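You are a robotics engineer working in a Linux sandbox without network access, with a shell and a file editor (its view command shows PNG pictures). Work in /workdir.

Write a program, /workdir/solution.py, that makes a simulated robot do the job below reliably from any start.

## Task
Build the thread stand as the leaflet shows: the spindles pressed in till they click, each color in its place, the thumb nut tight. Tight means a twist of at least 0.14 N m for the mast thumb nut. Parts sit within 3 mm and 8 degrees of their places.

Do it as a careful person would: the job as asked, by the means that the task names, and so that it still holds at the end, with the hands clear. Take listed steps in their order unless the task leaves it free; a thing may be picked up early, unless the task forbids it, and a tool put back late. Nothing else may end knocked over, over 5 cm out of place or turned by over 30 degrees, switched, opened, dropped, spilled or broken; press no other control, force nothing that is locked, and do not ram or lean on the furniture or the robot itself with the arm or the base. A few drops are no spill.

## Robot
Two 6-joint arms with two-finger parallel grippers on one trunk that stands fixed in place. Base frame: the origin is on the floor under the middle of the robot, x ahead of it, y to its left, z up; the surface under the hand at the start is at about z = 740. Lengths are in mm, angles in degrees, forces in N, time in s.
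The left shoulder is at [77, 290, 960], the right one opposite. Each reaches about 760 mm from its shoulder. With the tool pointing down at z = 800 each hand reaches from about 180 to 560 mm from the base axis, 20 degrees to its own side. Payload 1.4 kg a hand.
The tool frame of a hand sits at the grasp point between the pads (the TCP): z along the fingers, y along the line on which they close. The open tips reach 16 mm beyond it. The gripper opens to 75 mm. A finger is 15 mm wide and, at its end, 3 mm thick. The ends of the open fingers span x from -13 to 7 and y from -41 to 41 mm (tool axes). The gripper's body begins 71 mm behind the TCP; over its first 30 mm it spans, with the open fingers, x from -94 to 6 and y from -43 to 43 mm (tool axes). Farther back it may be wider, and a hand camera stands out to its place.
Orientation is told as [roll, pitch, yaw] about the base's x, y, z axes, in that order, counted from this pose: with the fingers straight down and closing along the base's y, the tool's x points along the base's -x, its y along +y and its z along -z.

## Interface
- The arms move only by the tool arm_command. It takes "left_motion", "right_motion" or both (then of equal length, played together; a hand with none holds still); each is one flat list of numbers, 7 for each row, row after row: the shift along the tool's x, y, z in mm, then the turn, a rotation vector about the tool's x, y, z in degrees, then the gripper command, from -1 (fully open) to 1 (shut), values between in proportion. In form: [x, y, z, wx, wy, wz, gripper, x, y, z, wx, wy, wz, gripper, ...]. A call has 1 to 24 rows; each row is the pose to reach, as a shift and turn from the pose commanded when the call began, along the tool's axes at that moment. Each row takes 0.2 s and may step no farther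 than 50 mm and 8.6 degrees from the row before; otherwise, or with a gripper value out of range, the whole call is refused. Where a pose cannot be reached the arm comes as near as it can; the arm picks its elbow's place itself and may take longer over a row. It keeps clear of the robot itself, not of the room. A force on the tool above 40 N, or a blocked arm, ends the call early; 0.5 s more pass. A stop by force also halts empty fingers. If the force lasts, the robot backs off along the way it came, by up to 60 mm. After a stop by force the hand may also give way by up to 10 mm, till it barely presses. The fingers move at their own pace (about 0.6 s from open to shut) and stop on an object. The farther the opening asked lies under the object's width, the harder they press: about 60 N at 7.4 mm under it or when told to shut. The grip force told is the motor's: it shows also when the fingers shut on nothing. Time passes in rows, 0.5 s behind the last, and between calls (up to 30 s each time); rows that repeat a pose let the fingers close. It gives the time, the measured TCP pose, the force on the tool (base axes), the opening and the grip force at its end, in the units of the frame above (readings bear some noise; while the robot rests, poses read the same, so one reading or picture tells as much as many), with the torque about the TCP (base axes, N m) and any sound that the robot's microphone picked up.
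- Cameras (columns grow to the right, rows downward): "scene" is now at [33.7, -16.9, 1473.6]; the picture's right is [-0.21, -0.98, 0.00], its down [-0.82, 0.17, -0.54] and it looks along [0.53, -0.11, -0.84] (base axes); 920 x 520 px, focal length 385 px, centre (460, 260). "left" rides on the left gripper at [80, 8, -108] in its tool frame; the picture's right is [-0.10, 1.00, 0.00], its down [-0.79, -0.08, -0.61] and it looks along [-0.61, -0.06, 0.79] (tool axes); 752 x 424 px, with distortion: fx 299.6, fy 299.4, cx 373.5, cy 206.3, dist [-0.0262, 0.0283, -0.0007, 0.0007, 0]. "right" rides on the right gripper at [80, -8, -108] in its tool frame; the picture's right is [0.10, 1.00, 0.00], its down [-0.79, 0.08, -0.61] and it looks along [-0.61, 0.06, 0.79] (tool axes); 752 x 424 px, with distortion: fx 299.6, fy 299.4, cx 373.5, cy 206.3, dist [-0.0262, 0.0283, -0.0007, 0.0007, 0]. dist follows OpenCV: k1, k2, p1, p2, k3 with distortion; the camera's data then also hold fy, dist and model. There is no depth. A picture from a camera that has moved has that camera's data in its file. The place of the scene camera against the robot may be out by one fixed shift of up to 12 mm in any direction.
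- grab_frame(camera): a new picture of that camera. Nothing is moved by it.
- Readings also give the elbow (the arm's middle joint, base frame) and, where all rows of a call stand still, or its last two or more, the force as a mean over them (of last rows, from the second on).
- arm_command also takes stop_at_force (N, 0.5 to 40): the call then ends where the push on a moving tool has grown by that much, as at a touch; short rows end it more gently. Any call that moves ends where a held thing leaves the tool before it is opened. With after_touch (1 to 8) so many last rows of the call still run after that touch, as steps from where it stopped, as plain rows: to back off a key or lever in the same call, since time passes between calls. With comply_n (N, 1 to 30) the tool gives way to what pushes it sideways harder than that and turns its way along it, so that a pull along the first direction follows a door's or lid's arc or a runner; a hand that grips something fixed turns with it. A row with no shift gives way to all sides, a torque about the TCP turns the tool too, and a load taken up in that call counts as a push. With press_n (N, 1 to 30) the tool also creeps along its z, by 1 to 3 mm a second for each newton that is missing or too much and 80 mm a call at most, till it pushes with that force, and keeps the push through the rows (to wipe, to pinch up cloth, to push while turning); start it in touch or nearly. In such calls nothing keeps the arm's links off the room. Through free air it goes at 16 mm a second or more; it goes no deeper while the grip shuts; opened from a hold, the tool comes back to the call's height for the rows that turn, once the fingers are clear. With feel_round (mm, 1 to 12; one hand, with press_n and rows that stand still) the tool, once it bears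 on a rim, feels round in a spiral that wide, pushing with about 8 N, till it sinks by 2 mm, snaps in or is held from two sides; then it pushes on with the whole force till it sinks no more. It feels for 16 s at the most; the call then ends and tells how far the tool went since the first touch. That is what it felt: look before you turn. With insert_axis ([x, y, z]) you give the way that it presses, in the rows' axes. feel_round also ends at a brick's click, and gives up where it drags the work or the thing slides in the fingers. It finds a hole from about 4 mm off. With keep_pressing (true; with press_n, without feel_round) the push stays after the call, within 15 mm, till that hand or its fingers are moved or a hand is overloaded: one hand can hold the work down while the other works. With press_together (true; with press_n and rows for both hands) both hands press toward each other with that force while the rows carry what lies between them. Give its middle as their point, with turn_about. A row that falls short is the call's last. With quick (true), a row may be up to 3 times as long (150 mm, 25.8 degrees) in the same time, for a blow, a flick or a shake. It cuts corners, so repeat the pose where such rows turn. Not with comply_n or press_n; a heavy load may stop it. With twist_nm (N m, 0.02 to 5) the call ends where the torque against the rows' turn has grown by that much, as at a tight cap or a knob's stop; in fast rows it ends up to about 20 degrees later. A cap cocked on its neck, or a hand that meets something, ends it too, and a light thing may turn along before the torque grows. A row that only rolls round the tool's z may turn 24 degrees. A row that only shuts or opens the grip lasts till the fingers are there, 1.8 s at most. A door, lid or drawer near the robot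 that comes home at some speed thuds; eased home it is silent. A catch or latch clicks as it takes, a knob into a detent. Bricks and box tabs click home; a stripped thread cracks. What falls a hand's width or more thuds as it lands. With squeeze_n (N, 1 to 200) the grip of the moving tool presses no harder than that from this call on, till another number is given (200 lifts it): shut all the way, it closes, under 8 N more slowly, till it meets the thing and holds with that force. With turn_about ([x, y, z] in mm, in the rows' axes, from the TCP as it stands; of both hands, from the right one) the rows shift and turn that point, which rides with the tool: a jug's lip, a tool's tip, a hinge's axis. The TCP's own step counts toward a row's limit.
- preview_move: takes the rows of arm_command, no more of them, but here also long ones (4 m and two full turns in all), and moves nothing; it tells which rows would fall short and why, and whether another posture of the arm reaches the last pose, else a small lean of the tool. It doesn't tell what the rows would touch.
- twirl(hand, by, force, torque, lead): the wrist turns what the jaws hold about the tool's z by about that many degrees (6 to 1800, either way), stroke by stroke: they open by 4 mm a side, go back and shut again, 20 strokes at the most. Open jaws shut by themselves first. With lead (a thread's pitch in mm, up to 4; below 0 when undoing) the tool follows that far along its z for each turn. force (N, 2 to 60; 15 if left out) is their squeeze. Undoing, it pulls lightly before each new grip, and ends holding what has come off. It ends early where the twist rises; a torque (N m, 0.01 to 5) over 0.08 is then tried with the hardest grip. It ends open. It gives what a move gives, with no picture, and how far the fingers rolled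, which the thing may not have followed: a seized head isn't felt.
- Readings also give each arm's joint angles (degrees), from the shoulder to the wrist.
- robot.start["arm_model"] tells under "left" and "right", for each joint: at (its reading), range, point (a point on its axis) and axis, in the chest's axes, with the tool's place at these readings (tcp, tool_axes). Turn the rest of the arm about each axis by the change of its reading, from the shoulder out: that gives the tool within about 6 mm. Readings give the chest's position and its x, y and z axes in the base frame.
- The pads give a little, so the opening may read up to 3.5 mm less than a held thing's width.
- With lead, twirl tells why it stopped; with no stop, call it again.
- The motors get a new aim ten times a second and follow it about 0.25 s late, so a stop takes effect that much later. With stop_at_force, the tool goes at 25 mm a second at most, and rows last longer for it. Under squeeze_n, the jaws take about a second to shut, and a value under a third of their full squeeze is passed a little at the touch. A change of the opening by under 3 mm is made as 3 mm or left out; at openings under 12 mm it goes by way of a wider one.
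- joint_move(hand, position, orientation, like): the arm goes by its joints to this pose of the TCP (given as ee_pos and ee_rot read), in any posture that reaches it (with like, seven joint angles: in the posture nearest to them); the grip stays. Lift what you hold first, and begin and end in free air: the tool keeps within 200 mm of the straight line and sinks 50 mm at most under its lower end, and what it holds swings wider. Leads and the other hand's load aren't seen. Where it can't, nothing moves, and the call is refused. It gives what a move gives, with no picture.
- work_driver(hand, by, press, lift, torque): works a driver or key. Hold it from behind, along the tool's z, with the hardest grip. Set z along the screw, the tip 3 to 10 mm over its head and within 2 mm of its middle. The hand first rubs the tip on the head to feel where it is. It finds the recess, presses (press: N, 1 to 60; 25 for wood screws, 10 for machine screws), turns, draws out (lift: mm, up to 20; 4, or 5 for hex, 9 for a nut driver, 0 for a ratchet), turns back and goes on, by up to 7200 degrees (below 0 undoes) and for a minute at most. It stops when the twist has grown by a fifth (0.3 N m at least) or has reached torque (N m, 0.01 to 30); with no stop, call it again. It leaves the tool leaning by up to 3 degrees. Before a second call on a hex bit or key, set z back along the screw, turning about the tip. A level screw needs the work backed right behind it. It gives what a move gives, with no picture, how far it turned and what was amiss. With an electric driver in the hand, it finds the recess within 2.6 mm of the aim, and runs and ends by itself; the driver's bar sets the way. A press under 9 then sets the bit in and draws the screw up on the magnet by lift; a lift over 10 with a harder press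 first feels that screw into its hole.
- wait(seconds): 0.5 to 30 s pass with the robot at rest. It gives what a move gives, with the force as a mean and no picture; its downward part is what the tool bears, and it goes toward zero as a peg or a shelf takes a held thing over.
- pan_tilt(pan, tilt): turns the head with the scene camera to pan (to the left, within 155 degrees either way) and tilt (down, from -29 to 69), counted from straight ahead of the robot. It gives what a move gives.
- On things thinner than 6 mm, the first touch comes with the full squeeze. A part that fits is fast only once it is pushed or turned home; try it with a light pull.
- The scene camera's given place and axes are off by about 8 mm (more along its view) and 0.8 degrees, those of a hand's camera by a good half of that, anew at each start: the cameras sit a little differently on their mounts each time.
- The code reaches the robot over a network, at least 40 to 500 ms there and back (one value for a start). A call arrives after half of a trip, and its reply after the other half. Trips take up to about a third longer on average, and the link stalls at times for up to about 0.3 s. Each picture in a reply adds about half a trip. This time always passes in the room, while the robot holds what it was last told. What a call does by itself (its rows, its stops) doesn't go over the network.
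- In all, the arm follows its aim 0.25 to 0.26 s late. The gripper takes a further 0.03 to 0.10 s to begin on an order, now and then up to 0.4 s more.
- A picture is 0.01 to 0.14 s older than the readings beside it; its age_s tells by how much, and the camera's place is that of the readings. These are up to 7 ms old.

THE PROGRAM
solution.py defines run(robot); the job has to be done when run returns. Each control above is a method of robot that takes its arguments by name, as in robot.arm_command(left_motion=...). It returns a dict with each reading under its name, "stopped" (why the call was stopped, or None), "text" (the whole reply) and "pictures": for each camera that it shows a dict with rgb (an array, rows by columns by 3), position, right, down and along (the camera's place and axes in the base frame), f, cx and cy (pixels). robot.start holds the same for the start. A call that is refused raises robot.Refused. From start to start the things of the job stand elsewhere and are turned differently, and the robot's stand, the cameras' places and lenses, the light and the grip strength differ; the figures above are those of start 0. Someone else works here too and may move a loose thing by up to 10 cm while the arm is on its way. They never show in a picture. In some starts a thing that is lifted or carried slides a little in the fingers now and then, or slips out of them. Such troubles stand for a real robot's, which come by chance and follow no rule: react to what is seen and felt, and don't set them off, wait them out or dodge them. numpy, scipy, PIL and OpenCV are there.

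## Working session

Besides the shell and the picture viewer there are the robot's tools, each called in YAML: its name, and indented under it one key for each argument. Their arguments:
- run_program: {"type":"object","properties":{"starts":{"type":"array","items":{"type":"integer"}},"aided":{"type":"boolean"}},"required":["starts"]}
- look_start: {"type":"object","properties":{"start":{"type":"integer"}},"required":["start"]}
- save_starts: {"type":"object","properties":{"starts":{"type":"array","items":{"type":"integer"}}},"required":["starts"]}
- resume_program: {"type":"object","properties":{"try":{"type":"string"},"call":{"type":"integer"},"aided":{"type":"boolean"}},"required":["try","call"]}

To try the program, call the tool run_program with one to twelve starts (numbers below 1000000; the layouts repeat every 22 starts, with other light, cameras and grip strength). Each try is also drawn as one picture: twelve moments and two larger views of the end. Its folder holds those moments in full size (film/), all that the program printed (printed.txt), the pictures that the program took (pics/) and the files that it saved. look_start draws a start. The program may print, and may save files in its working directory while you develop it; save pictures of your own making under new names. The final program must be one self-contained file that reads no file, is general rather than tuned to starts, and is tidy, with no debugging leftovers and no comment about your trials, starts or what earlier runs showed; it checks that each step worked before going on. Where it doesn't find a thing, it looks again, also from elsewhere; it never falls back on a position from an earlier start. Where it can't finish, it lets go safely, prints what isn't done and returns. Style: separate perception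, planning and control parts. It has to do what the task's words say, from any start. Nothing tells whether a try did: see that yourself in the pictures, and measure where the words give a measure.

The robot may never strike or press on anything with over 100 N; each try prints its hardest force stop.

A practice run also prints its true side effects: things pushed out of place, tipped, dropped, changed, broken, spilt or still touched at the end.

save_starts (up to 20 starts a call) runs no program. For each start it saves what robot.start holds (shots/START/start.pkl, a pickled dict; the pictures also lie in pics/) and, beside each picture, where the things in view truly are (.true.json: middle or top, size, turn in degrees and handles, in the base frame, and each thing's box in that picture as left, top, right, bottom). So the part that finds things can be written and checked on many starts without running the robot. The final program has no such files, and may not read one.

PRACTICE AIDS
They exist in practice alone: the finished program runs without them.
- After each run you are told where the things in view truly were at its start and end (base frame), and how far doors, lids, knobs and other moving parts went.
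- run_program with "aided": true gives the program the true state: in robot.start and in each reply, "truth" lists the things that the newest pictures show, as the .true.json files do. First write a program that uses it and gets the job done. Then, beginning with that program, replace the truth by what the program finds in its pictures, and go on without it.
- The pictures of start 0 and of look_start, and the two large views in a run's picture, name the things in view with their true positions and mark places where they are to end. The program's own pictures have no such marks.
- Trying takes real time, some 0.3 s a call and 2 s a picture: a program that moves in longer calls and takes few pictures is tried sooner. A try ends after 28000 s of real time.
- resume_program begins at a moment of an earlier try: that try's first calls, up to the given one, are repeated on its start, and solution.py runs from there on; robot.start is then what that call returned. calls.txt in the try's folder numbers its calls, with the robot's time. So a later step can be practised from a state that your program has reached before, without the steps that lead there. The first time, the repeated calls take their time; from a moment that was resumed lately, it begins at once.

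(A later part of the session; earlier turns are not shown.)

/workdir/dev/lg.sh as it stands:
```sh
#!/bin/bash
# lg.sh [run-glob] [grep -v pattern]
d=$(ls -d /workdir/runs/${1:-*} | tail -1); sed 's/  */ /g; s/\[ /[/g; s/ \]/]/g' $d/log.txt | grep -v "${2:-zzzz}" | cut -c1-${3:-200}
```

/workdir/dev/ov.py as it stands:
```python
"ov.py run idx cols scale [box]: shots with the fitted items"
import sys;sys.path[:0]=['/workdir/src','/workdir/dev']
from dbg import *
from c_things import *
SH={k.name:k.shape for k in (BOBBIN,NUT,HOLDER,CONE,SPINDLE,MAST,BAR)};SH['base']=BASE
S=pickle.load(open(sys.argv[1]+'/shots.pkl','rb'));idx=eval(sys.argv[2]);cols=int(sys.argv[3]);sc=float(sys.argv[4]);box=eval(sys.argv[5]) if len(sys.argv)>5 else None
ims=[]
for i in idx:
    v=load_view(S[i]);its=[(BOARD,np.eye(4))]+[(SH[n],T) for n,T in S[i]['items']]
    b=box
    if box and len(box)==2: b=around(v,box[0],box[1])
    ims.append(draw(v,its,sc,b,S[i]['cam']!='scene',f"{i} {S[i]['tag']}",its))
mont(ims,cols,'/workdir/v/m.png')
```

```bash
cd /workdir; cat src/i_survey.py; sed -n 60,132p src/c_shapes.py
```

```text
from itertools import permutations
import cv2
import numpy as np
from a_geometry import *
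from c_things import *
from d_fitting import *
from e_calibration import *
from f_world import *
from tracing import trace

# ======================================================================== perception: surveying the table

BOARD_HEIGHT = 751.0  # in the robot's frame
ZONE = (-290, 310), (-580, 550)  # the table round the board


def shade(rgb):
    return np.log(rgb + 3).mean(-1)


def tint(rgb):
    return -np.diff(np.log(rgb + 3), axis=-1)


def is_green(rgb):
    red_green, green_blue = np.moveaxis(tint(rgb), -1, 0)
    greenness = green_blue - red_green
    return (greenness - np.median(greenness) > 0.12) & (red_green < -0.04)


def is_wood(rgb):
    tints = tint(rgb)
    return norm(tints - np.median(tints, (0, 1)) - (0.12, 0.28)) < 0.16


def ramp(values, low, high):
    return np.clip((values - low) / (high - low), 0, 1)


def is_tinted(rgb, colour):
    return ramp(norm(tint(rgb) - TINTS[colour]) / {None: 0.17, "purple": 0.35}.get(colour, 0.45), 1.5, 0.7)


def likeness(part, rgb, ground):
    """How well colours suit the part (0 to 1), given the colour of the ground beside them."""
    darkest, lightest = part.kind.shades
    relative = shade(rgb) - shade(ground)
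    return is_tinted(rgb, part.colour) * ramp(relative, darkest - 0.2, darkest) * ramp(relative, lightest + 0.3, lightest)


def disc(radius):
    return cv2.getStructuringElement(cv2.MORPH_ELLIPSE, (2 * int(radius) + 1,) * 2)


def colour_match(view, part, T, others):
    """How well the picture has the part's colour where the part would show at T: about 1 if it is there, else 0."""
    nearer = [(shape, where) for shape, where in others if norm(apply(where, shape.middle) - view.eye) < norm(place_of(T) - view.eye)]
    free = ~np.any([view.blocked, *(view.silhouette(*other) for other in nearer)], 0)
    shown = view.silhouette(part.shape, T)
    inside, around = free & (shown > 0), free & (cv2.dilate(shown, disc(14)) > cv2.dilate(shown, disc(4)))
    if inside.sum() < 20 or around.sum() < 20:
        return 0.0
    if part.kind is BOBBIN:
        return is_tinted(view.rgb[inside], "purple").mean() / 0.15
    return likeness(part, view.rgb[inside], np.median(view.rgb[around], 0)).mean() / 0.8


def changes(view, earlier):
    """For each pixel, how surely something else shows there than in an earlier picture from the same place (0 to 1)."""
    now, then = (np.log(cv2.GaussianBlur(each.rgb, (0, 0), 0.8) + 10) for each in (view, earlier))
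    lighting = cv2.medianBlur(np.uint8(np.clip(128.5 + 200 * (now - then), 0, 255)), 61)
    now -= (np.float32(lighting) - 128) / 200
    excess = [np.maximum(a - cv2.dilate(b, None), cv2.erode(b, None) - a) for a, b in ((now, then), (then, now))]
    return ramp(np.max(excess, (0, 3)), 0.04, 0.14) * ((view.blocked | earlier.blocked) == 0)


def seems_moved(view, part):
    """Whether the head's picture has changed where the part lay."""
    shown = view.silhouette(part.shape, part.T) > view.blocked
    return part.backdrop is not None and shown.any() and changes(view, part.backdrop)[shown].mean() > 0.25


def patches(mask, count=12):
    """The rows and columns of the largest connected patches."""
    _, labels, stats, _ = cv2.connectedComponentsWithStats(np.uint8(mask))
    return [np.nonzero(labels == i) for i in 1 + np.argsort(-stats[1:, cv2.CC_STAT_AREA])[:count]]


class Map:
    """A picture laid out flat on a level, as if seen from straight above."""

    STEP = 2.0

    def __init__(self, view, xs, ys, level=0.0):
        self.view = view
        self.points = np.stack(np.meshgrid(np.arange(*xs, self.STEP), np.arange(*ys, self.STEP), level, indexing="ij"), -1)[:, :, 0]
        self.pixels = view.project(self.points).astype(np.float32)
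        self.rgb = self.warp(cv2.GaussianBlur(view.rgb, (0, 0), 0.6))

    def warp(self, image):
        return cv2.remap(np.float32(image), self.pixels, None, cv2.INTER_LINEAR)

    def plates(self, has_colour, length, width):
        """The poses of patches of about this size, with y along their length."""
        for patch in patches(cv2.morphologyEx(np.uint8(has_colour(self.rgb)), cv2.MORPH_OPEN, disc(width / 70))):
            middle, sides, angle = cv2.minAreaRect(np.float32(self.points[patch][:, :2]))
            if 0.65 < max(sides) / length < 1.3 and 0.5 < min(sides) / width < 1.5:
                yield pose(turn_about(Z, (angle + 90 * (sides[0] > sides[1]) + 90) % 180 - 90), (*middle, 0))


class Survey(Map):
    """A map of what stands out from the bare table, board and base, and, given an earlier picture, is new since then."""

    def __init__(self, view, world, earlier=None):
        super().__init__(view, *ZONE)
        self.world, self.ground = world, np.zeros_like(self.rgb)
        edge, seen = BOARD_PLAN.distance(self.points), self.warp(view.blocked == 0) > 0.99
        base = self.warp(view.silhouette(BASE, world.base, grow=1)) > 0
        for region, core in ((edge <= 0, (edge < -4) & ~base), (edge > 0, (edge > 14) & ~base), (base, base)):
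            if (core & seen).sum() > 50:
                self.ground[region] = self._typical(core & seen)[region]
        lighter, recoloured = shade(self.rgb) - shade(self.ground), norm(tint(self.rgb) - tint(self.ground))
        contrast = np.hypot(np.where(base, 0, lighter) / 0.22, recoloured / 0.16)
        self.novelty = ramp(contrast, 0.3, 1.0)
        self.nearness = np.exp(-(edge.clip(0) / 220) ** 2)
        self.counts = seen & ((edge < -3) | (edge > 9) | (lighter > 0) | (contrast > 4))
        if earlier:
            self.novelty = ramp(np.hypot(lighter / 0.22, recoloured / 0.16), 0.3, 1.0) * self.warp(changes(view, earlier))
            self.counts = seen

    def _typical(self, mask):
        """The usual colour round each place, by the places in the mask."""
        weights = np.float32(mask & (norm(tint(self.rgb) - tint(np.median(self.rgb[mask], 0))) < 0.15))[..., None] + 1e-6
        smooth = cv2.blur(self.rgb * weights, (41, 41)) / cv2.blur(weights, (41, 41))[..., None]
        return np.float32(cv2.medianBlur(np.uint8(np.where(weights > 0.5, self.rgb, smooth).clip(0, 255)), 37))

    def clutter(self):
        """Shapes round the large coloured things that lie beside the board."""
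        coloured = (norm(tint(self.rgb)) > 0.55) & (BOARD_PLAN.distance(self.points) > 6)
        shapes = []
        for patch in patches(cv2.morphologyEx(np.uint8(coloured), cv2.MORPH_OPEN, disc(17))):
            points = self.view.on_level(self.pixels[patch], TABLE + 20)[:, :2]
            rim = cv2.approxPolyDP(cv2.convexHull(np.float32(points)), 3, True)[:, 0]
            rings = ((rim, 0), (rim, 20), (rim + 22 * unit(points.mean(0) - rim), 55))
            shapes.append(Shape().hull([(*point, TABLE + z) for ring, z in rings for point in ring]))
        return shapes

    def spots(self, part, count=8):
        """Rough poses at which the part seems to lie among the things that are known, the likeliest first."""
        known = [(RACK, np.eye(4)), (BEARERS, np.eye(4)), *self.world.occluders(part), *self.world.clutter,
                 *self.world.fixtures]
        covered = self.warp(np.any([self.view.silhouette(*thing, grow=1) for thing in known], 0)) > 0
        weights = np.float32(self.counts & ~covered)
        evidence = np.float32(self.novelty * likeness(part, self.rgb, self.ground) * weights)
        rests, scores = part.kind.usual_rests(), []
        for rest in rests:
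            inner = self._footprint(part.shape, rest)
            outer = cv2.dilate(inner, disc(9)) - cv2.dilate(inner, disc(3))
            inside, outside = (cv2.filter2D(evidence, -1, kernel) / (cv2.filter2D(weights, -1, kernel) + 0.25 * kernel.sum())
                               for kernel in (inner, outer))
            scores.append(inside - outside)
        best, which, spots = np.max(scores, 0) * self.nearness, np.argmax(scores, 0), []
        while len(spots) < count and best.max() > 0.08:
            cell = np.unravel_index(best.argmax(), best.shape)
            rest, level = rests[which[cell]], self.world.level_at(self.points[cell])
            middle = self.view.on_level(self.pixels[cell], level + apply(rest, part.shape.middle)[2])
            sharpness, T = self._outlined(part, shifted(rest, (*middle[:2], level)), known)
            spots.append((best[cell] * sharpness, T))
            best[norm(self.points - self.points[cell]) < part.shape.radius / 2 + 18] = 0
        return best_of(spots, count)

    def _footprint(self, shape, T):
        reach = int(shape.radius / self.STEP) + 10
        kernel = np.zeros((2 * reach + 1,) * 2, np.float32)
        for corners in shape.corners:
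            cv2.fillConvexPoly(kernel, cv2.convexHull(np.int32(np.rint(apply(T, corners)[:, 1::-1] / self.STEP + reach))), 1)
        return kernel

    def _outlined(self, part, T, known):
        """How well the part's edges match the picture near T, and the pose at which they do so best."""
        freedom = Freedom(apply(T, part.shape.middle), scatter((10, 10, 0), 0))
        reach = (6 + part.shape.radius / 4) * self.view.scale(freedom.pivot)
        score, twists = search(self.view, [Body(part.shape, T, freedom)], {}, freedom, reach, known, 1.5)
        return score, displaced(T, [freedom], twists)


def find_board(view):
    """The poses of the robot and of the head's camera in the world's frame, from a picture of that camera; or None."""
    bodies = [Body(BOARD, np.eye(4)), Body(MAST.shape, MAST_ON_BEARERS), Body(BAR.shape, BAR_ON_BEARERS),
              *(Body(SPINDLE.shape, seat) for seat in RACK_SEATS)]
    for plate in Map(view, (200, 900), (-650, 650), BOARD_HEIGHT).plates(is_wood, np.ptp(BOARD_Y), np.ptp(BOARD_X)):
        seen = view.at(inverse(plate @ at(-np.mean(BOARD_X), 0, BOARD_HEIGHT)) @ view.camera)
        seen.freedoms = [Freedom(np.zeros(3), scatter(10, (0.8, 0.8, 1.5)))]
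        fit = anchor(seen, bodies, [])
        trace("note", "board", fit.support())
        if fit.support() > 0.4:
            camera = displaced(seen.camera, seen.freedoms, fit.twists)
            R = turn_about(Z, bearing((camera @ inverse(view.camera))[:3, 0]))
            return pose(R, (*(place_of(camera) - R @ view.eye)[:2], -BOARD_HEIGHT)), camera
    return None


def find_base(view, world):
    """The base's pose by a picture from a camera whose pose is known, however the base was moved; or None."""
    guesses = [world.base] + [shifted(plate, support_level(place_of(plate)) * Z) @ pose(turn_about(Z, angle))
                              for plate in Map(view, *ZONE, 14.0).plates(is_green, 220, 113) for angle in (0, 180)
                              if norm(place_of(plate - world.base)) < 200]
    fits = []
    for guess in guesses:
        for angle in (0, -5, 5):
            freedom = Freedom(place_of(guess), scatter((12, 12, 0), (0, 0, 5)))
            bodies = [Body(BASE, guess, freedom)]
            bodies += [Body(part.shape, guess @ inverse(world.base) @ part.T, freedom) for part in world.seated]
            others = world.occluders(*world.seated)
            start = search(view, bodies, {freedom: np.r_[np.zeros(5), angle]}, freedom, 25 * view.scale(freedom.pivot), others)[1]
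            fit = Fit([view], bodies, start, others, (3, 2, 1, 0.6), 2.0)
            fits.append((fit.support(), fit.support(), fit.pose(bodies[0])))
    support, T = best_of(fits, 1)[0]
    trace("note", "base", support, difference(T, np.eye(4)))
    return T if support > 0.5 else None


def read_leaflet(view):
    """The cones' colours from left to right in the leaflet's picture from above, and a shape round the leaflet; or None."""
    flat = Map(view, (BOARD_X[1], 600), ZONE[1], TABLE)
    for patch in patches(cv2.morphologyEx(np.uint8(is_green(flat.rgb)), cv2.MORPH_CLOSE, disc(2)), 4):
        (near, right), (far, left) = np.percentile(flat.points[patch][:, :2], (1, 99), axis=0)
        if not (90 < left - right < 220 and far - near > 40):
            continue
        along, across = (flat.points[..., 0] - near) / (far - near), (left - flat.points[..., 1]) / (left - right)
        thirds = [tint(flat.rgb[(np.abs(along - 0.27) < 0.23) & (np.abs(across - middle) < 0.11)]) for middle in (0.17, 0.5, 0.83)]
        scores = [(sum(np.percentile(third @ unit(TINTS[colour]), 85) for third, colour in zip(thirds, order)), order)
                  for order in permutations(COLOURS)]
        (runner_up, _), (best, order) = sorted(scores)[-2:]
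        trace("note", "leaflet", order, best, runner_up, near, left)
        if best > runner_up + 0.25:
            sheet = [(near + x, y, TABLE + z) for x, z in ((-29, 0), (60, 300), (140, 0)) for y in (right - 50, left + 270)]
            return order, Shape().hull(sheet)
    return None
        for centre, (r0, z0), (r1, z1) in self.flanks:
            sight = eye - centre
            reach = (r0 + (r1 - r0) * (sight[2] - z0) / (z1 - z0)) / max(norm(sight[:2]), 1e-6)
            if abs(reach) < 1:
                for out in heading(bearing(sight) + np.degrees(np.arccos(reach)) * np.array([-1, 1])):
                    lines.append((centre + r0 * out + z0 * Z, centre + r1 * out + z1 * Z))
        points, directions = [np.zeros((0, 3))], [np.zeros((0, 3))]
        for a, b in lines:
            length = norm(b - a)
            count = int(np.clip(length / spacing, 1, 24 + length / 8))
            points.append(a + np.outer((np.arange(count) + 1) / (count + 1), b - a))
            directions.append(np.tile((b - a) / length, (count, 1)))
        for centre, radius in self.rims:
            angles = np.linspace(0, 360, int(np.clip(6.3 * radius / spacing, 10, 60)), endpoint=False)
            points.append(centre + radius * heading(angles))
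            directions.append(heading(angles + 90))
        return np.concatenate(points), np.concatenate(directions)

    def hides(self, eye, points, margin=-0.5):
        """Which of the points lie behind a solid, grown by margin, as seen from eye."""
        hidden = np.zeros(len(points), bool)
        if not self.solids or not (norm(np.cross(unit(points - eye), self.middle - eye)) < self.radius + 1).any():
            return hidden
        for planes in self.solids:
            outside = planes[:, :3] @ eye + planes[:, 3] - margin
            rate = (points - eye) @ planes[:, :3].T
            reach = -outside / np.where(np.abs(rate) < 1e-9, 1e-9, rate)
            enter = np.where(rate < 0, reach, 0).max(1)
            hidden |= enter < np.where(rate >= 0, reach, 1).min(1).clip(max=1)
        return hidden

    @cached_property
    def samples(self):
        """The solids' corners, and points between them on the surface."""
        between_corners = []
        for corners in self.corners:
            for face in ConvexHull(corners).simplices:
                for a, b in zip(corners[face], corners[np.roll(face, 1)]):
                    between_corners.append(np.linspace(a, b, min(int(norm(b - a) / 9) + 2, 60)))
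        points = np.concatenate(between_corners)
        return np.concatenate([*self.corners, points[np.unique((points / 11).round(), axis=0, return_index=True)[1]]])

    @cached_property
    def bounds(self):
        return self.samples.min(0), self.samples.max(0)

    @cached_property
    def middle(self):
        return np.mean(self.bounds, 0)

    @cached_property
    def radius(self):
        return norm(self.samples - self.middle).max()

    def distance(self, points):
        """About how far the points lie outside, never too much."""
        columns = points.reshape(-1, 3).T
        outside = [(planes[:, :3] @ columns + planes[:, 3:]).max(0) for planes in self.solids]
        return np.min(outside, 0).reshape(points.shape[:-1])

    def gaps(self, poses, other, where, enough=25.0):
        """The room between this shape at each of the poses and the other shape, up to enough."""
        relative = inverse(where) @ poses
        gaps = np.full(len(poses), enough)
        near = np.flatnonzero(other.distance(apply(relative, self.middle)) < self.radius + enough)
        for a, b, T in ((self, other, relative[near]), (other, self, inverse(relative[near]))):
            within = b.distance(apply(T, a.middle)) < a.radius + enough
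            samples = np.c_[a.samples, np.ones(len(a.samples))].T.astype(np.float32)
            x, y, z = (T[within, i].astype(np.float32) @ samples for i in range(3))
            low, high = np.float32(b.bounds[0] - enough), np.float32(b.bounds[1] + enough)
            close = (x > low[0]) & (x < high[0]) & (y > low[1]) & (y < high[1]) & (z > low[2]) & (z < high[2])
            np.minimum.at(gaps, near[within][close.nonzero()[0]], b.distance(np.c_[x[close], y[close], z[close]]))
        return gaps
```

```bash
cd /workdir; export OMP_NUM_THREADS=1 OPENBLAS_NUM_THREADS=1; cat dev/mv.py; dev/lg.sh "030_start45" "look" 170 | sed -n 1,75p
```

```text
"mv.py batch '[(start,shot),...]' cols scale [box]: shots of several runs"
import sys;sys.path[:0]=['/workdir/src','/workdir/dev']
from dbg import *
from c_things import *
SH={k.name:k.shape for k in (BOBBIN,NUT,HOLDER,CONE,SPINDLE,MAST,BAR)};SH['base']=BASE
ims=[];box=eval(sys.argv[5]) if len(sys.argv)>5 else None
for run,i in eval(sys.argv[2]):
    S=pickle.load(open(f'/workdir/runs/{sys.argv[1]}_start{run}/shots.pkl','rb'));v=load_view(S[i]);its=[(BOARD,np.eye(4))]+[(SH[n],T) for n,T in S[i]['items']]
    ims.append(draw(v,its,float(sys.argv[4]),box,True,f"{run} {i} {S[i]['tag']}",its))
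mont(ims,int(sys.argv[3]),'/workdir/v/m.png')
#4 board 0.6974313243185158
#4 leaflet ('red', 'yellow', 'blue') 0.952657963957578 0.45191684260007614 245.0 368.0
#5 base 0.740262592030083 [0.74 -0.13 0. 0. 0. -0.07]
#29 recognise cone holder [6] sup [0.66] lvl True lead 0.74 ev 129 SURE [-6. 391. 3.] err[0.9 0.3 0.2] tilt 0.1/0
#32 recognise cone holder [7] sup [0.74] lvl True lead 0.76 ev 124 SURE [142. 337. 14.] err[1.3 0.3 0.2] tilt 0.0/0
#35 recognise cone holder [8] sup [0.68] lvl True lead 0.73 ev 123 SURE [19. 243. 14.] err[0.6 0.2 0.3] tilt 0.1/0
#38 recognise thumb nut [9] sup [0.79] lvl True lead 0.41 ev 92 SURE [-130. 122. -3.] err[0.3 0.1 0.5] tilt 0.0/0
#40 recognise blue cone [10] sup [0.83] lvl True lead 0.63 ev 177 SURE [40. -200. 31.] err[0.3 0. -0.1] tilt 0.1/0
#42 recognise red cone [11] sup [0.8] lvl True lead 0.65 ev 178 SURE [-104. -236. 20.] err[0.1 0.2 -0.1] tilt 0.1/0
#44 recognise bobbin [12] sup [0.32] lvl True lead 0.00 ev 0 - [-80. -346. -5.] err[6.4 -261.8 -5.1] tilt 0.0/41
#46 recognise yellow cone [13] sup [0.8] lvl True lead 0.66 ev 173 SURE [-71. -344. 31.] err[0.1 -0.4 -0.1] tilt 0.2/0
#52 recognise bobbin [14] sup [0.35] lvl True lead 0.00 ev 0 - [-88. -83. -5.] err[-1.2 0.8 -5.1] tilt 0.1/41
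#55 recognise bobbin [15] sup [0.36] lvl True lead 0.00 ev 0 - [-79. -352. -5.] err[7.8 -268.1 -5.1] tilt 0.1/41
#57 recognise bobbin [16] sup [0.4] lvl True lead 0.00 ev 0 - [-113. -226. -5.] err[-26.8 -141.7 -5.2] tilt 0.0/41
#61 recognise bobbin [18] sup [0.27] lvl True lead 0.00 ev 0 - [76. -414. -5.] err[162.1 -330.3 -5.1] tilt 0.0/41
#64 recognise bobbin [19] sup [0.25] lvl True lead 0.00 ev 0 - [-89. -84. -5.] err[-2.6 0.1 -5.2] tilt 0.0/41
#71 recognise bobbin [22] sup [0.] lvl True lead 0.00 ev 0 - [-131. 121. -5.] err[-44.8 204.9 -5.2] tilt 0.0/41
#75 recognise bobbin [24] sup [0.12] lvl True lead 0.00 ev 0 - [96. -374. -5.] err[182.5 -290.1 -5.1] tilt 0.0/41
#78 recognise bobbin [25] sup [0.21] lvl True lead 0.00 ev 0 - [33. -83. 15.] err[119.9 1.4 15.4] tilt 0.0/41
#88 recognise bobbin [28] sup [0.17] lvl True lead 0.00 ev 0 - [-40. 377. -5.] err[46.1 461.4 -5.2] tilt 0.0/41
#93 recognise bobbin [30] sup [0.18] lvl True lead 0.00 ev 0 - [81. 607. -5.] err[167.7 691.1 -5.3] tilt 0.0/41
#95 recognise bobbin [31] sup [0.09] lvl True lead 0.00 ev 0 - [11. 490. -5.] err[97.4 573.6 -5.3] tilt 0.0/41
#101 recognise bobbin [33] sup [0.4] lvl True lead 0.00 ev 0 - [-115. -226. -5.] err[-28.3 -142.3 -5.2] tilt 0.0/41
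#104 recognise bobbin [34] sup [0.11] lvl True lead 0.00 ev 0 - [-97. -198. -5.] err[-10.4 -114.3 -5.3] tilt 0.0/41
#109 recognise bobbin [36] sup [0.06] lvl True lead 0.00 ev 0 - [253. -505. -5.] err[339.7 -420.9 -5.1] tilt 0.0/41
#112 recognise bobbin [37] sup [0.2] lvl True lead 0.00 ev 0 - [157. -399. -5.] err[243.5 -314.9 -5.3] tilt 0.1/41
#116 recognise bobbin [39] sup [0.] lvl True lead 0.00 ev 0 - [-129. 124. -5.] err[-42.6 207.6 -5.2] tilt 0.0/41
#119 recognise bobbin [40] sup [0.27] lvl True lead 0.00 ev 0 - [-4. 383. -5.] err[82.2 466.6 -5.2] tilt 0.0/41
#119 MISHAP the bobbin doesn't show anywhere @ search_for < make_sure_of
#122 base 0.7428601623431382 [0.71 -0.13 0. 0. 0. -0.06]
#125 recognise bobbin [41] sup [0.39] lvl True lead 0.00 ev 0 - [-82. -352. -5.] err[4.7 -267.9 -5.2] tilt 0.0/41
#127 recognise bobbin [42] sup [0.32] lvl True lead 0.00 ev 0 - [-118. -229. -5.] err[-31.3 -144.6 -5.2] tilt 0.0/41
#129 recognise bobbin [43] sup [0.31] lvl True lead 0.00 ev 0 - [-86. -216. -5.] err[0.4 -132.2 -5.2] tilt 0.0/41
#133 recognise bobbin [45] sup [0.27] lvl True lead 0.00 ev 0 - [73. -411. -5.] err[159.3 -327. -5.2] tilt 0.0/41
#139 recognise bobbin [48] sup [0.] lvl True lead 0.00 ev 0 - [-131. 121. -5.] err[-44.9 204.8 -5.2] tilt 0.0/41
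#143 recognise bobbin [50] sup [0.18] lvl True lead 0.00 ev 0 - [98. -371. -5.] err[184.3 -287.1 -5.1] tilt 0.0/41
#146 recognise bobbin [51] sup [0.] lvl True lead 0.00 ev 0 - [63. 26. 6.] err[149.6 109.8 5.8] tilt 0.0/41
#153 recognise bobbin [53] sup [0.37] lvl True lead 0.00 ev 0 - [-87. -83. -5.] err[-0.9 0.9 -5.] tilt 0.1/41
#158 recognise bobbin [55] sup [0.18] lvl True lead 0.00 ev 0 - [-41. 377. -5.] err[45.3 461.4 -5.1] tilt 0.0/41
#163 recognise bobbin [57] sup [0.37] lvl True lead 0.00 ev 0 - [162. -207. 6.] err[248.2 -122.7 5.8] tilt 0.0/41
#165 recognise bobbin [58] sup [0.39] lvl True lead 0.00 ev 0 - [165. -224. 6.] err[251.7 -139.5 5.8] tilt 0.0/41
#169 recognise bobbin [60] sup [0.] lvl True lead 0.00 ev 0 - [-130. 123. -5.] err[-43.5 206.8 -5.2] tilt 0.0/41
#172 recognise bobbin [61] sup [0.44] lvl True lead 0.00 ev 0 - [-82. -83. -5.] err[4.5 1.4 -5.3] tilt 0.0/41
#178 recognise bobbin [63] sup [0.05] lvl True lead 0.00 ev 0 - [262. -510. -5.] err[348.8 -426.3 -5.] tilt 0.0/41
#181 recognise bobbin [64] sup [0.09] lvl True lead 0.00 ev 0 - [170. -378. -5.] err[256.3 -294.4 -5.2] tilt 0.0/41
#185 recognise bobbin [66] sup [0.35] lvl True lead 0.00 ev 0 - [-2. 383. -5.] err[84.6 466.8 -5.2] tilt 0.0/41
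#185 MISHAP the bobbin doesn't show anywhere @ search_for < make_sure_of
#188 base 0.7381286734368969 [0.7 -0.16 0. 0. -0. -0.06]
#191 recognise bobbin [67] sup [0.36] lvl True lead 0.00 ev 0 - [-116. -227. -5.] err[-29.2 -143. -5.2] tilt 0.0/41
#194 recognise bobbin [68] sup [0.42] lvl True lead 0.00 ev 0 - [-77. -353. -5.] err[9.6 -268.8 -5.2] tilt 0.0/41
#197 recognise bobbin [69] sup [0.4] lvl True lead 0.00 ev 0 - [-87. -83. -5.] err[-0.2 1.4 -5.1] tilt 0.1/41
#202 recognise bobbin [71] sup [0.26] lvl True lead 0.00 ev 0 - [-89. -84. -5.] err[-2.9 0. -5.2] tilt 0.0/41
#207 recognise bobbin [73] sup [0.27] lvl True lead 0.00 ev 0 - [73. -410. -5.] err[159.8 -325.8 -5.2] tilt 0.0/41
#211 recognise bobbin [75] sup [0.] lvl True lead 0.00 ev 0 - [-131. 122. -5.] err[-44.4 206.1 -5.2] tilt 0.0/41
#215 recognise bobbin [77] sup [0.15] lvl True lead 0.00 ev 0 - [94. -371. -5.] err[180.2 -286.8 -5.1] tilt 0.0/41
#217 recognise bobbin [78] sup [0.26] lvl True lead 0.00 ev 0 - [141. -397. -5.] err[227.6 -312.6 -5.2] tilt 0.0/41
#226 recognise bobbin [81] sup [0.14] lvl True lead 0.00 ev 0 - [-45. 378. -5.] err[41.7 461.5 -5.3] tilt 0.0/41
#231 recognise bobbin [83] sup [0.05] lvl True lead 0.00 ev 0 - [71. 558. -5.] err[157.8 642. -5.1] tilt 0.0/41
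#234 recognise bobbin [84] sup [0.22] lvl True lead 0.00 ev 0 - [162. -230. 6.] err[248.7 -146.4 5.8] tilt 0.0/41
#238 recognise bobbin [86] sup [0.] lvl True lead 0.00 ev 0 - [-130. 123. -5.] err[-43.6 207. -5.2] tilt 0.0/41
#241 recognise bobbin [87] sup [0.43] lvl True lead 0.00 ev 0 - [-87. -84. -5.] err[-1. -0.1 -5.] tilt 0.1/41
#248 recognise bobbin [89] sup [0.06] lvl True lead 0.00 ev 0 - [259. -500. -5.] err[345.2 -416.3 -5.] tilt 0.0/41
#251 recognise bobbin [90] sup [0.2] lvl True lead 0.00 ev 0 - [155. -398. -5.] err[241.9 -314.1 -5.3] tilt 0.1/41
#255 recognise bobbin [92] sup [0.3] lvl True lead 0.00 ev 0 - [-5. 383. -5.] err[82. 466.7 -5.2] tilt 0.0/41
#255 MISHAP the bobbin doesn't show anywhere @ search_for < make_sure_of
#258 base 0.7407350134695757 [0.7 -0.13 0. 0. -0. -0.04]
#261 recognise bobbin [93] sup [0.34] lvl True lead 0.00 ev 0 - [-83. -352. -5.] err[3.1 -268.3 -5.2] tilt 0.1/41
#264 recognise bobbin [94] sup [0.29] lvl True lead 0.00 ev 0 - [-122. -236. -5.] err[-35.5 -151.7 -5.2] tilt 0.0/41
#267 recognise bobbin [95] sup [0.37] lvl True lead 0.00 ev 0 - [-87. -83. -5.] err[-0.3 1.3 -5.1] tilt 0.1/41
#272 recognise bobbin [97] sup [0.18] lvl True lead 0.00 ev 0 - [-89. -87. -5.] err[-2.6 -3.1 -5.3] tilt 0.0/41
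#277 recognise bobbin [99] sup [0.41] lvl True lead 0.00 ev 0 - [-73. -351. -5.] err[13.3 -267. -5.1] tilt 0.0/41
#280 recognise bobbin [100] sup [0.27] lvl True lead 0.00 ev 0 - [73. -411. -5.] err[159.1 -327.3 -5.2] tilt 0.0/41
#284 recognise bobbin [102] sup [0.] lvl True lead 0.00 ev 0 - [-131. 120. -5.] err[-44.9 204.2 -5.2] tilt 0.0/41
#288 recognise bobbin [104] sup [0.2] lvl True lead 0.00 ev 0 - [97. -371. -5.] err[184. -286.9 -5.1] tilt 0.0/41
#291 recognise bobbin [105] sup [0.] lvl True lead 0.00 ev 0 - [63. 26. 6.] err[149.6 109.9 5.8] tilt 0.0/41
```

```bash
cd /workdir; export OMP_NUM_THREADS=1 OPENBLAS_NUM_THREADS=1; dev/lg.sh "030_start45" "look" 170 | grep "recognise bobbin.*SURE"; python3 dev/ov.py runs/030_start45 "[14,19,53,61,69,71]" 3 6 "((-86.5,-84,0),45)"
```

```text
#432 recognise bobbin [159, 160] sup [0.64 0.57] lvl False lead 0.63 ev 140 SURE [-87. -84. -0.] err[-0.2 0.1 -0.4] tilt 39.1/41
```

View /workdir/v/m.png

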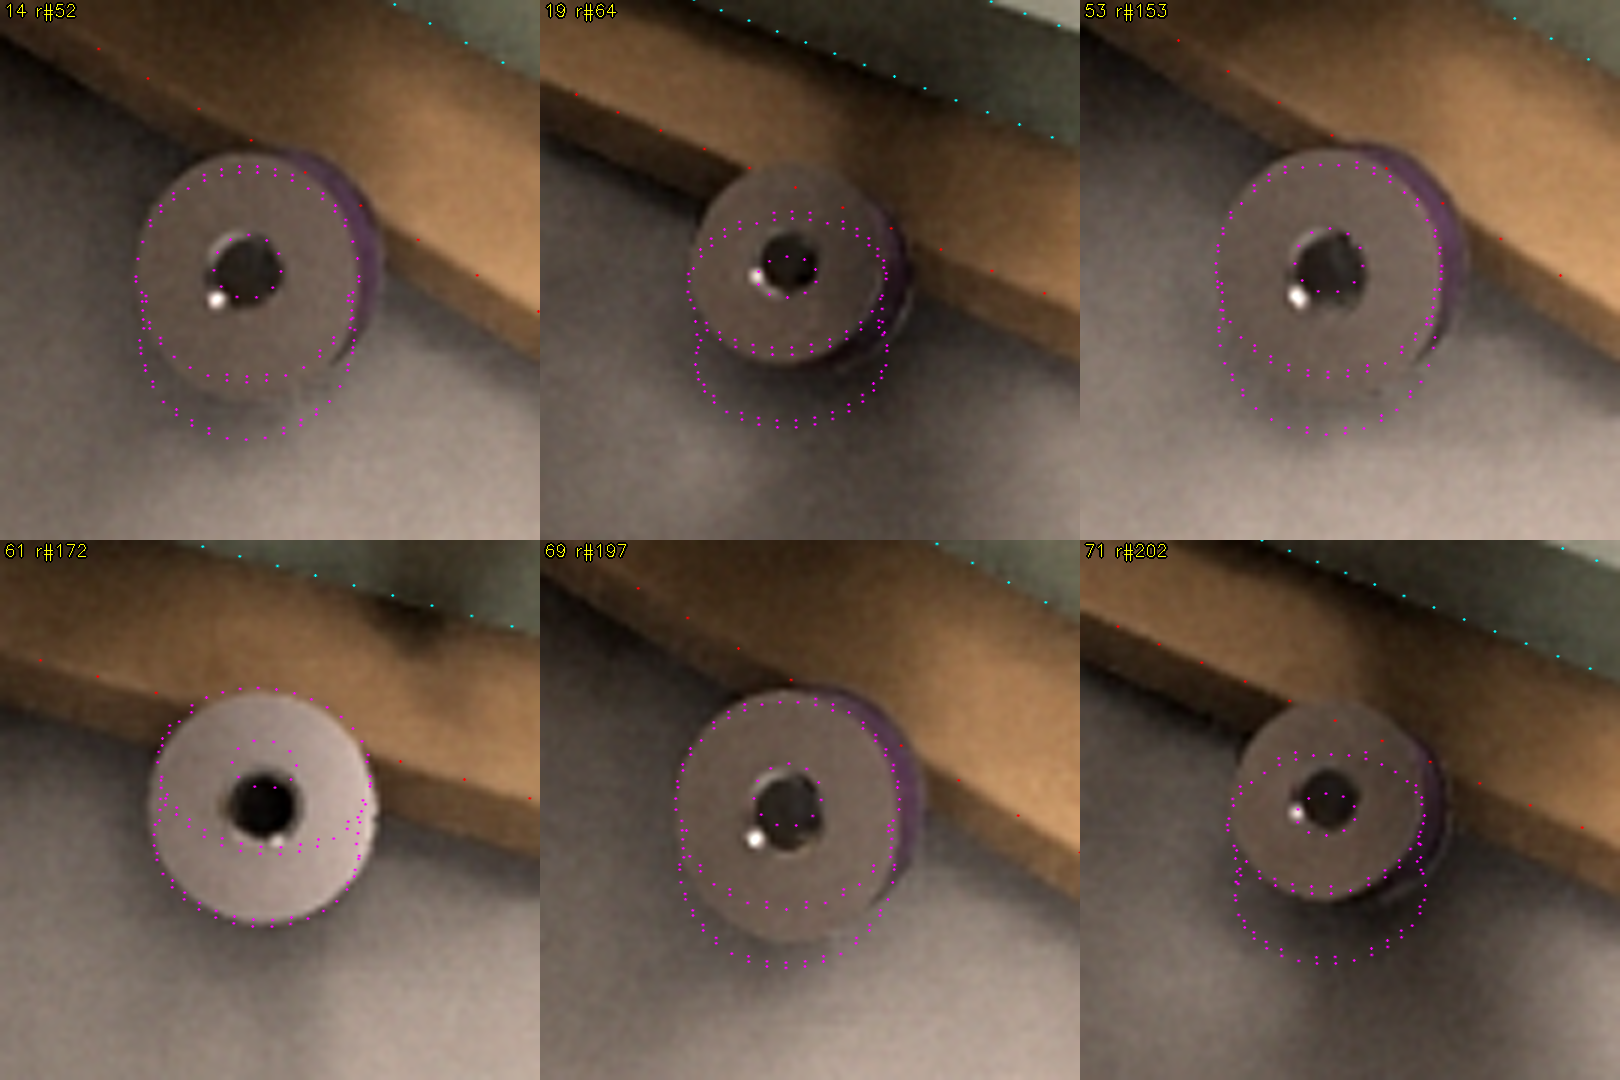

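```bash
cd /workdir; export OMP_NUM_THREADS=1 OPENBLAS_NUM_THREADS=1; dev/lg.sh "030_start45" "zzz" 150 | awk -F'[# ]' '$2>1030 && $2<1245' | grep -v lookout | sed 's/base\[.*//' | head -120
```

```text
#1031 look 292 r sup 0.28/7 0.51/29 0.32/41 0.54/77 ign 11 tw [-0.1 -0. 0.8 0.1 0. 0.]
#1031 gap 6.16 skew -1.4 bar[7.5 -1. 204.] y-89.0 t0 nut[38.5 0. 222.] y151.0 t0 
#1033 stroke 20 False turned -111 dz -3.4 M [-0.01 -0.04 0.02] w 26.8
#1037 stroke 20 False turned -111 dz -2.5 M [0. -0.13 0.01] w 26.4
#1040 stroke 20 False turned -111 dz -3.1 M [0.02 0.02 0.09] w 27.0
#1044 stroke 20 False turned -111 dz -3.0 M [-0.02 0. 0.03] w 26.8
#1046 look 293 r sup 0.47/20 0.51/28 0.62/52 0.50/81 ign 11 tw [0.2 -0.1 0.1 -0. -0. -0.]
#1046 gap 3.72 skew -4.4 bar[7.5 2. 204.] y-94.0 t0 nut[38.5 0. 220.] y70.0 t0 
#1050 stroke 20 False turned -111 dz 3.3 M [-0.03 0.01 0.04] w 26.4
#1053 stroke 20 False turned -111 dz -0.5 M [-0.02 0.07 0.05] w 27.0
#1057 stroke 20 False turned -111 dz -1.1 M [-0.02 0.01 0.04] w 26.8
#1061 stroke 20 False turned -111 dz -1.3 M [-0.04 -0.11 0.04] w 26.4
#1063 look 294 r sup 0.51/29 0.48/35 0.51/38 0.64/30 ign 11 tw [0. -0.1 0.5 0.1 -0. 0.]
#1063 gap 3.08 skew -3.6 bar[7.5 2. 204.] y-93.0 t0 nut[38.5 0. 219.] y-11.0 t0 
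#1066 stroke 20 False turned -111 dz -0.2 M [-0.01 0.04 0.04] w 27.0
#1069 stroke 20 False turned -111 dz -4.4 M [0.05 0.11 0.03] w 27.2
#1074 stroke 20 False turned -111 dz -3.2 M [0.02 -0.03 0.06] w 26.6
#1077 stroke 20 False turned -111 dz -0.1 M [0.05 0.05 0.06] w 27.0
#1079 look 295 r sup 0.51/28 0.61/39 0.58/73 0.66/25 ign 11 tw [0. -0. 0.5 -0. -0. 0.]
#1079 gap 2.59 skew -5.2 bar[7.5 2. 204.] y-95.0 t0 nut[38.5 0. 218.] y-92.0 t0 
#1082 stroke 20 False turned -111 dz -0.8 M [-0.01 -0.08 0.05] w 27.0
#1085 stroke 20 False turned -111 dz -0.4 M [-0.06 0. 0.02] w 26.4
#1088 stroke 20 False turned -111 dz -2.6 M [-0.01 -0.03 0.04] w 26.8
#1090 look 296 r sup 0.53/28 0.49/37 0.49/82 0.64/23 ign 11 tw [0. -0.1 -0.1 -0. -0. 0.]
#1090 gap 1.60 skew -5.5 bar[7.5 3. 204.] y-95.0 t0 nut[38.5 0. 217.] y-63.0 t0 
#1092 stroke 20 False turned -111 dz -4.2 M [0.01 -0.04 0.03] w 27.0
#1094 look 297 r sup 0.52/27 0.56/36 0.58/79 0.65/22 ign 11 tw [0.3 -0.2 0.1 -0. -0. -0.]
#1094 gap 1.26 skew -5.2 bar[7.5 3. 204.] y-95.0 t0 nut[38.5 0. 217.] y-172.0 t0 
#1098 stroke 20 False turned -111 dz -2.9 M [-0.01 -0.08 -0.01] w 26.4
#1100 look 298 r sup 0.50/32 0.53/38 0.56/86 ign 12 tw [-0.2 -0.1 0.1 -0. 0. 0.]
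#1100 MISHAP the thumb nut doesn't show on the mast @ look < run_down < fasten
#1105 base 0.7145658168814917 [0.59 -0.31 0. -0. -0. 0.]
#1106 base 0.7103757368362942 [0.56 -0.3 0. 0. 0. -0.04]
#1110 look 299 l sup 0.67/77 0.45/19 0.74/137 ign 11 tw [0.2 0.3 0.2 0. -0. 0.]
#1111 look 300 r sup 0.79/239 0.50/25 0.66/84 0.18/6 0.65/68 0.66/164 ign 9 tw [-0.3 0. -0.6 -0.1 0.1 0.1]
#1111 fit thumb nut [299, 300] 0.69/105 0.66/76 [0.1 -0.1 -0.6 0.2 0.2 0.] err[-1. 0.1 1.] tilt 0.3/0 base [-0.5 0.5 -0.2]
#1111 seated thumb nut [0.09 -0.06 -0.57 0.23 0.18 0.] 0.7053180117076894 0.6973214747306369 [-0.01 -0.01 -0.56 0.24 0.23 0.]
#1111 STEP nut on clock 2390.9 real 3511 cpu 313
#1116 look 301 r sup 0.58/16 0.78/170 0.60/90 ign 12 tw [0.1 -0. 0.2 0. -0. 0.]
#1116 gap 0.73 skew -5.7 bar[7.5 3. 204.] y-96.0 t0 nut[38.5 0. 216.] y77.0 t0 
#1118 look 302 r sup 0.66/32 0.64/192 0.45/103 ign 12 tw [0.2 0.2 0. 0. -0. 0.]
#1118 gap 1.16 skew -5.6 bar[7.5 3. 204.] y-96.0 t0 nut[38.5 0. 216.] y77.0 t0 
#1121 look 303 r sup 0.55/26 0.58/40 0.64/165 0.66/31 ign 11 tw [-0.2 -0. 0. -0.1 0. 0.]
#1121 gap 0.66 skew -5.4 bar[7.5 3. 204.] y-96.0 t0 nut[38.5 0. 216.] y77.0 t0 
#1123 look 304 r sup 0.51/27 0.56/38 0.53/81 0.69/21 ign 11 tw [0. -0.1 1.1 0. -0. 0.1]
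#1123 gap -0.24 skew -5.6 bar[7.5 3. 204.] y-96.0 t0 nut[38.5 0. 216.] y77.0 t0 
#1128 look 305 r sup 0.74/83 0.78/80 0.76/181 0.65/59 ign 11 tw [0.6 -0.5 0.1 -0. -0. -0.1]
#1130 look 306 r sup 0.72/90 0.76/89 0.74/168 0.59/55 ign 11 tw [-0.2 0.3 0.4 0. 0. 0.]
#1136 look 307 r sup 0.72/88 0.78/83 0.78/179 0.65/65 ign 11 tw [0.2 -0.2 -0.1 -0. -0. -0.1]
#1136 bar 0.7964679621783158
#1139 look 308 r sup 0.56/12 0.74/174 0.63/89 ign 12 tw [0. -0. -0.2 0. 0. 0.]
#1139 gap 0.74 skew 1.0 bar[7.5 -1. 204.] y-89.0 t0 nut[38.5 0. 216.] y80.0 t0 
#1141 look 309 r sup 0.66/32 0.61/194 0.45/105 ign 12 tw [0.1 0.4 -0.3 0. 0. 0.]
#1141 gap 0.46 skew 1.1 bar[7.5 -1. 204.] y-89.0 t0 nut[38.5 0. 216.] y80.0 t0 
#1144 look 310 r sup 0.58/32 0.61/41 0.66/168 0.63/30 ign 11 tw [-0.3 0.2 0.3 -0.1 0. -0.]
#1144 gap 0.59 skew 0.8 bar[7.5 -1. 204.] y-89.0 t0 nut[38.5 0. 216.] y80.0 t0 
#1145 STEP run down clock 2465.8 real 3611 cpu 324
#1149 stroke 20 False turned -111 dz 1.9 M [-0.01 -0.01 0.] w 27.2
#1151 look 311 r sup 0.51/29 0.55/38 0.60/80 0.63/24 ign 11 tw [-0.1 -0.2 1.3 0.1 0. 0.1]
#1151 gap -0.29 skew -0.5 bar[7.5 0. 204.] y-91.0 t0 nut[38.5 0. 216.] y-31.0 t0 
#1154 stroke 20 False turned -111 dz -2.4 M [-0.04 -0.05 0.] w 27.2
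#1156 look 312 r sup 0.52/32 0.53/38 0.56/87 ign 12 tw [-0. -0.1 0.3 -0.1 -0. -0.]
#1156 MISHAP the thumb nut doesn't show on the mast @ look < tighten < fasten
#1161 base 0.7139974561198776 [1. -0.17 0. -0. -0. -0.12]
#1162 base 0.71587719445703 [0.89 -0.17 0. -0. -0. -0.11]
#1167 look 313 l sup 0.63/60 0.45/21 0.73/136 ign 11 tw [0. 0. 0. 0. 0. -0.]
#1168 look 314 r sup 0.65/43 0.33/15 0.75/134 ign 11 tw [0.2 -0.2 -0. -0.1 -0. -0.]
#1168 fit thumb nut [313, 314] 0.67/102 0.70/99 [0.3 -0.2 0.4 0.7 -0.5 0.] err[-0.9 0.3 0.6] tilt 1.1/0 base [-0.7 0.5 -0.4]
#1168 seated thumb nut [0.3 -0.21 0.38 0.67 -0.54 0.01] 0.7095886347057664 0.7058161660738983 [0.26 -0.18 0.36 0.6 -0.3 0.01]
#1168 STEP nut on clock 2534.2 real 3778 cpu 331
#1173 look 315 r sup 0.64/22 0.77/179 0.61/75 ign 12 tw [0.1 -0. 0.1 0. -0. 0.]
#1173 gap 0.04 skew -1.2 bar[7.5 1. 204.] y-92.0 t0 nut[38.5 0. 216.] y-140.0 t0 
#1175 look 316 r sup 0.71/33 0.61/175 0.51/92 ign 12 tw [0. 0.2 0. 0. -0. 0.]
#1175 gap -0.24 skew -1.0 bar[7.5 1. 204.] y-92.0 t0 nut[38.5 0. 216.] y-140.0 t0 
#1178 look 317 r sup 0.58/32 0.59/41 0.66/171 0.66/27 ign 11 tw [-0.1 0. 0. -0.1 0. 0.1]
#1178 gap 0.12 skew -1.1 bar[7.5 1. 204.] y-92.0 t0 nut[38.5 0. 216.] y-140.0 t0 
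#1180 look 318 r sup 0.52/35 0.58/39 0.55/87 ign 12 tw [-0. -0.1 0.6 -0. 0. 0.]
#1180 MISHAP the thumb nut doesn't show on the mast @ look < run_down < fasten
#1185 base 0.7104031534766214 [0.87 -0.13 0. 0. 0. -0.07]
#1186 base 0.7145774687389166 [0.84 -0.11 0. -0. -0. -0.08]
#1190 look 319 l sup 0.63/62 0.45/21 0.75/136 ign 11 tw [-0. -0. 0.1 0. -0. 0.]
#1191 look 320 r sup 0.78/233 0.53/23 0.67/81 0.36/8 0.70/61 0.70/166 ign 8 tw [-0.4 -0.1 -0.5 -0.1 0. 0.]
#1191 fit thumb nut [319, 320] 0.68/103 0.69/67 [0.1 0.1 0.1 0.8 -0.2 -0.] err[-0.9 0.1 0.4] tilt 0.8/0 base [-0.7 0.6 -0.5]
#1191 seated thumb nut [0.07 0.1 0.06 0.8 -0.16 -0.] 0.7151584867768218 0.7147130671590126 [0.09 0.05 0.01 0.6 -0.09 0.]
#1191 STEP nut on clock 2591.9 real 3843 cpu 341
#1196 look 321 r sup 0.56/15 0.79/178 0.64/77 ign 12 tw [0.1 -0.1 -0.2 -0. -0. 0.]
#1196 gap 0.12 skew -1.0 bar[7.5 1. 204.] y-92.0 t0 nut[38.5 0. 216.] y-140.0 t0 
#1198 look 322 r sup 0.70/32 0.62/175 0.46/83 ign 12 tw [0. -0. 0.1 0. -0. 0.]
#1198 gap -0.31 skew -1.0 bar[7.5 1. 204.] y-92.0 t0 nut[38.5 0. 216.] y-140.0 t0 
#1201 look 323 r sup 0.56/27 0.53/40 0.69/178 0.60/34 ign 11 tw [-0.2 0.2 0.3 -0. 0. 0.]
#1201 gap 0.59 skew -1.2 bar[7.5 1. 204.] y-92.0 t0 nut[38.5 0. 216.] y-140.0 t0 
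#1203 look 324 r sup 0.55/37 0.54/39 0.69/77 0.65/21 ign 11 tw [0.1 -0.3 0.3 0. -0. 0.]
#1203 gap -0.24 skew -0.9 bar[7.5 1. 204.] y-92.0 t0 nut[38.5 0. 216.] y-140.0 t0 
#1208 look 325 r sup 0.74/83 0.78/79 0.78/178 0.63/56 ign 11 tw [0.2 -0.6 0.1 -0. -0. -0.1]
#1210 look 326 r sup 0.71/89 0.75/87 0.74/167 0.57/50 ign 11 tw [0.2 -0.5 0.4 0. -0. -0.1]
#1216 look 327 r sup 0.73/90 0.77/83 0.77/180 0.67/56 ign 11 tw [-0.1 0.1 -0.2 -0. 0. 0.]
#1216 bar 1.1781142764111192
#1219 look 328 r sup 0.55/15 0.76/181 0.65/75 ign 12 tw [-0.1 0.1 -0.2 0. 0. 0.]
#1219 gap 0.03 skew 1.4 bar[7.5 -1. 204.] y-89.0 t0 nut[38.5 0. 216.] y-139.0 t0 
#1221 look 329 r sup 0.70/35 0.62/176 0.49/91 ign 12 tw [-0.1 0.1 0.2 0. -0. 0.]
#1221 gap -0.23 skew 1.6 bar[7.5 -1. 204.] y-89.0 t0 nut[38.5 0. 216.] y-139.0 t0 
#1224 look 330 r sup 0.58/32 0.55/41 0.66/171 0.65/28 ign 11 tw [-0.1 0.2 0.4 -0. 0. 0.]
#1224 gap 0.01 skew 1.5 bar[7.5 -1. 204.] y-89.0 t0 nut[38.5 0. 216.] y-139.0 t0 
#1225 STEP run down clock 2664.9 real 3934 cpu 350
#1227 stroke 20 False turned -111 dz -1.6 M [-0.04 -0.04 0.01] w 26.4
#1229 look 331 r sup 0.52/29 0.58/37 0.62/104 0.46/9 ign 11 tw [-0.1 -0.1 0.6 -0.1 0. 0.]
#1229 gap -0.00 skew 0.5 bar[7.5 0. 204.] y-90.0 t0 nut[38.5 0. 216.] y110.0 t0 
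#1231 ! arm_command stopped in row 15 (right hand): the torque grew by the amount asked; the commanded pose is now the measured one
#1232 stroke 20 True turned -60 dz -1.0 M [0.01 0.01 0.01] w 27.0
#1234 look 332 r sup 0.54/36 0.57/37 0.55/107 0.49/10 ign 11 tw [-0. 0. 0.3 0. -0. -0.]
#1234 gap -0.31 skew 1.2 bar[7.5 0. 204.] y-90.0 t0 nut[38.5 0. 215.] y50.0 t0 
#1238 stroke 32 False turned -24 dz -0.6 M [0.02 0.04 0.2] w 26.8
#1240 look 333 r sup 0.54/34 0.55/39 0.52/85 ign 12 tw [0.1 -0. 0. 0. -0. 0.]
#1240 MISHAP the thumb nut doesn't show on the mast @ look < tighten < fasten
```

```bash
cd /workdir; export OMP_NUM_THREADS=1 OPENBLAS_NUM_THREADS=1; python3 dev/ov.py runs/030_start45 "[292,298,303,333]" 2 1.2
```

```text
(no output)
```

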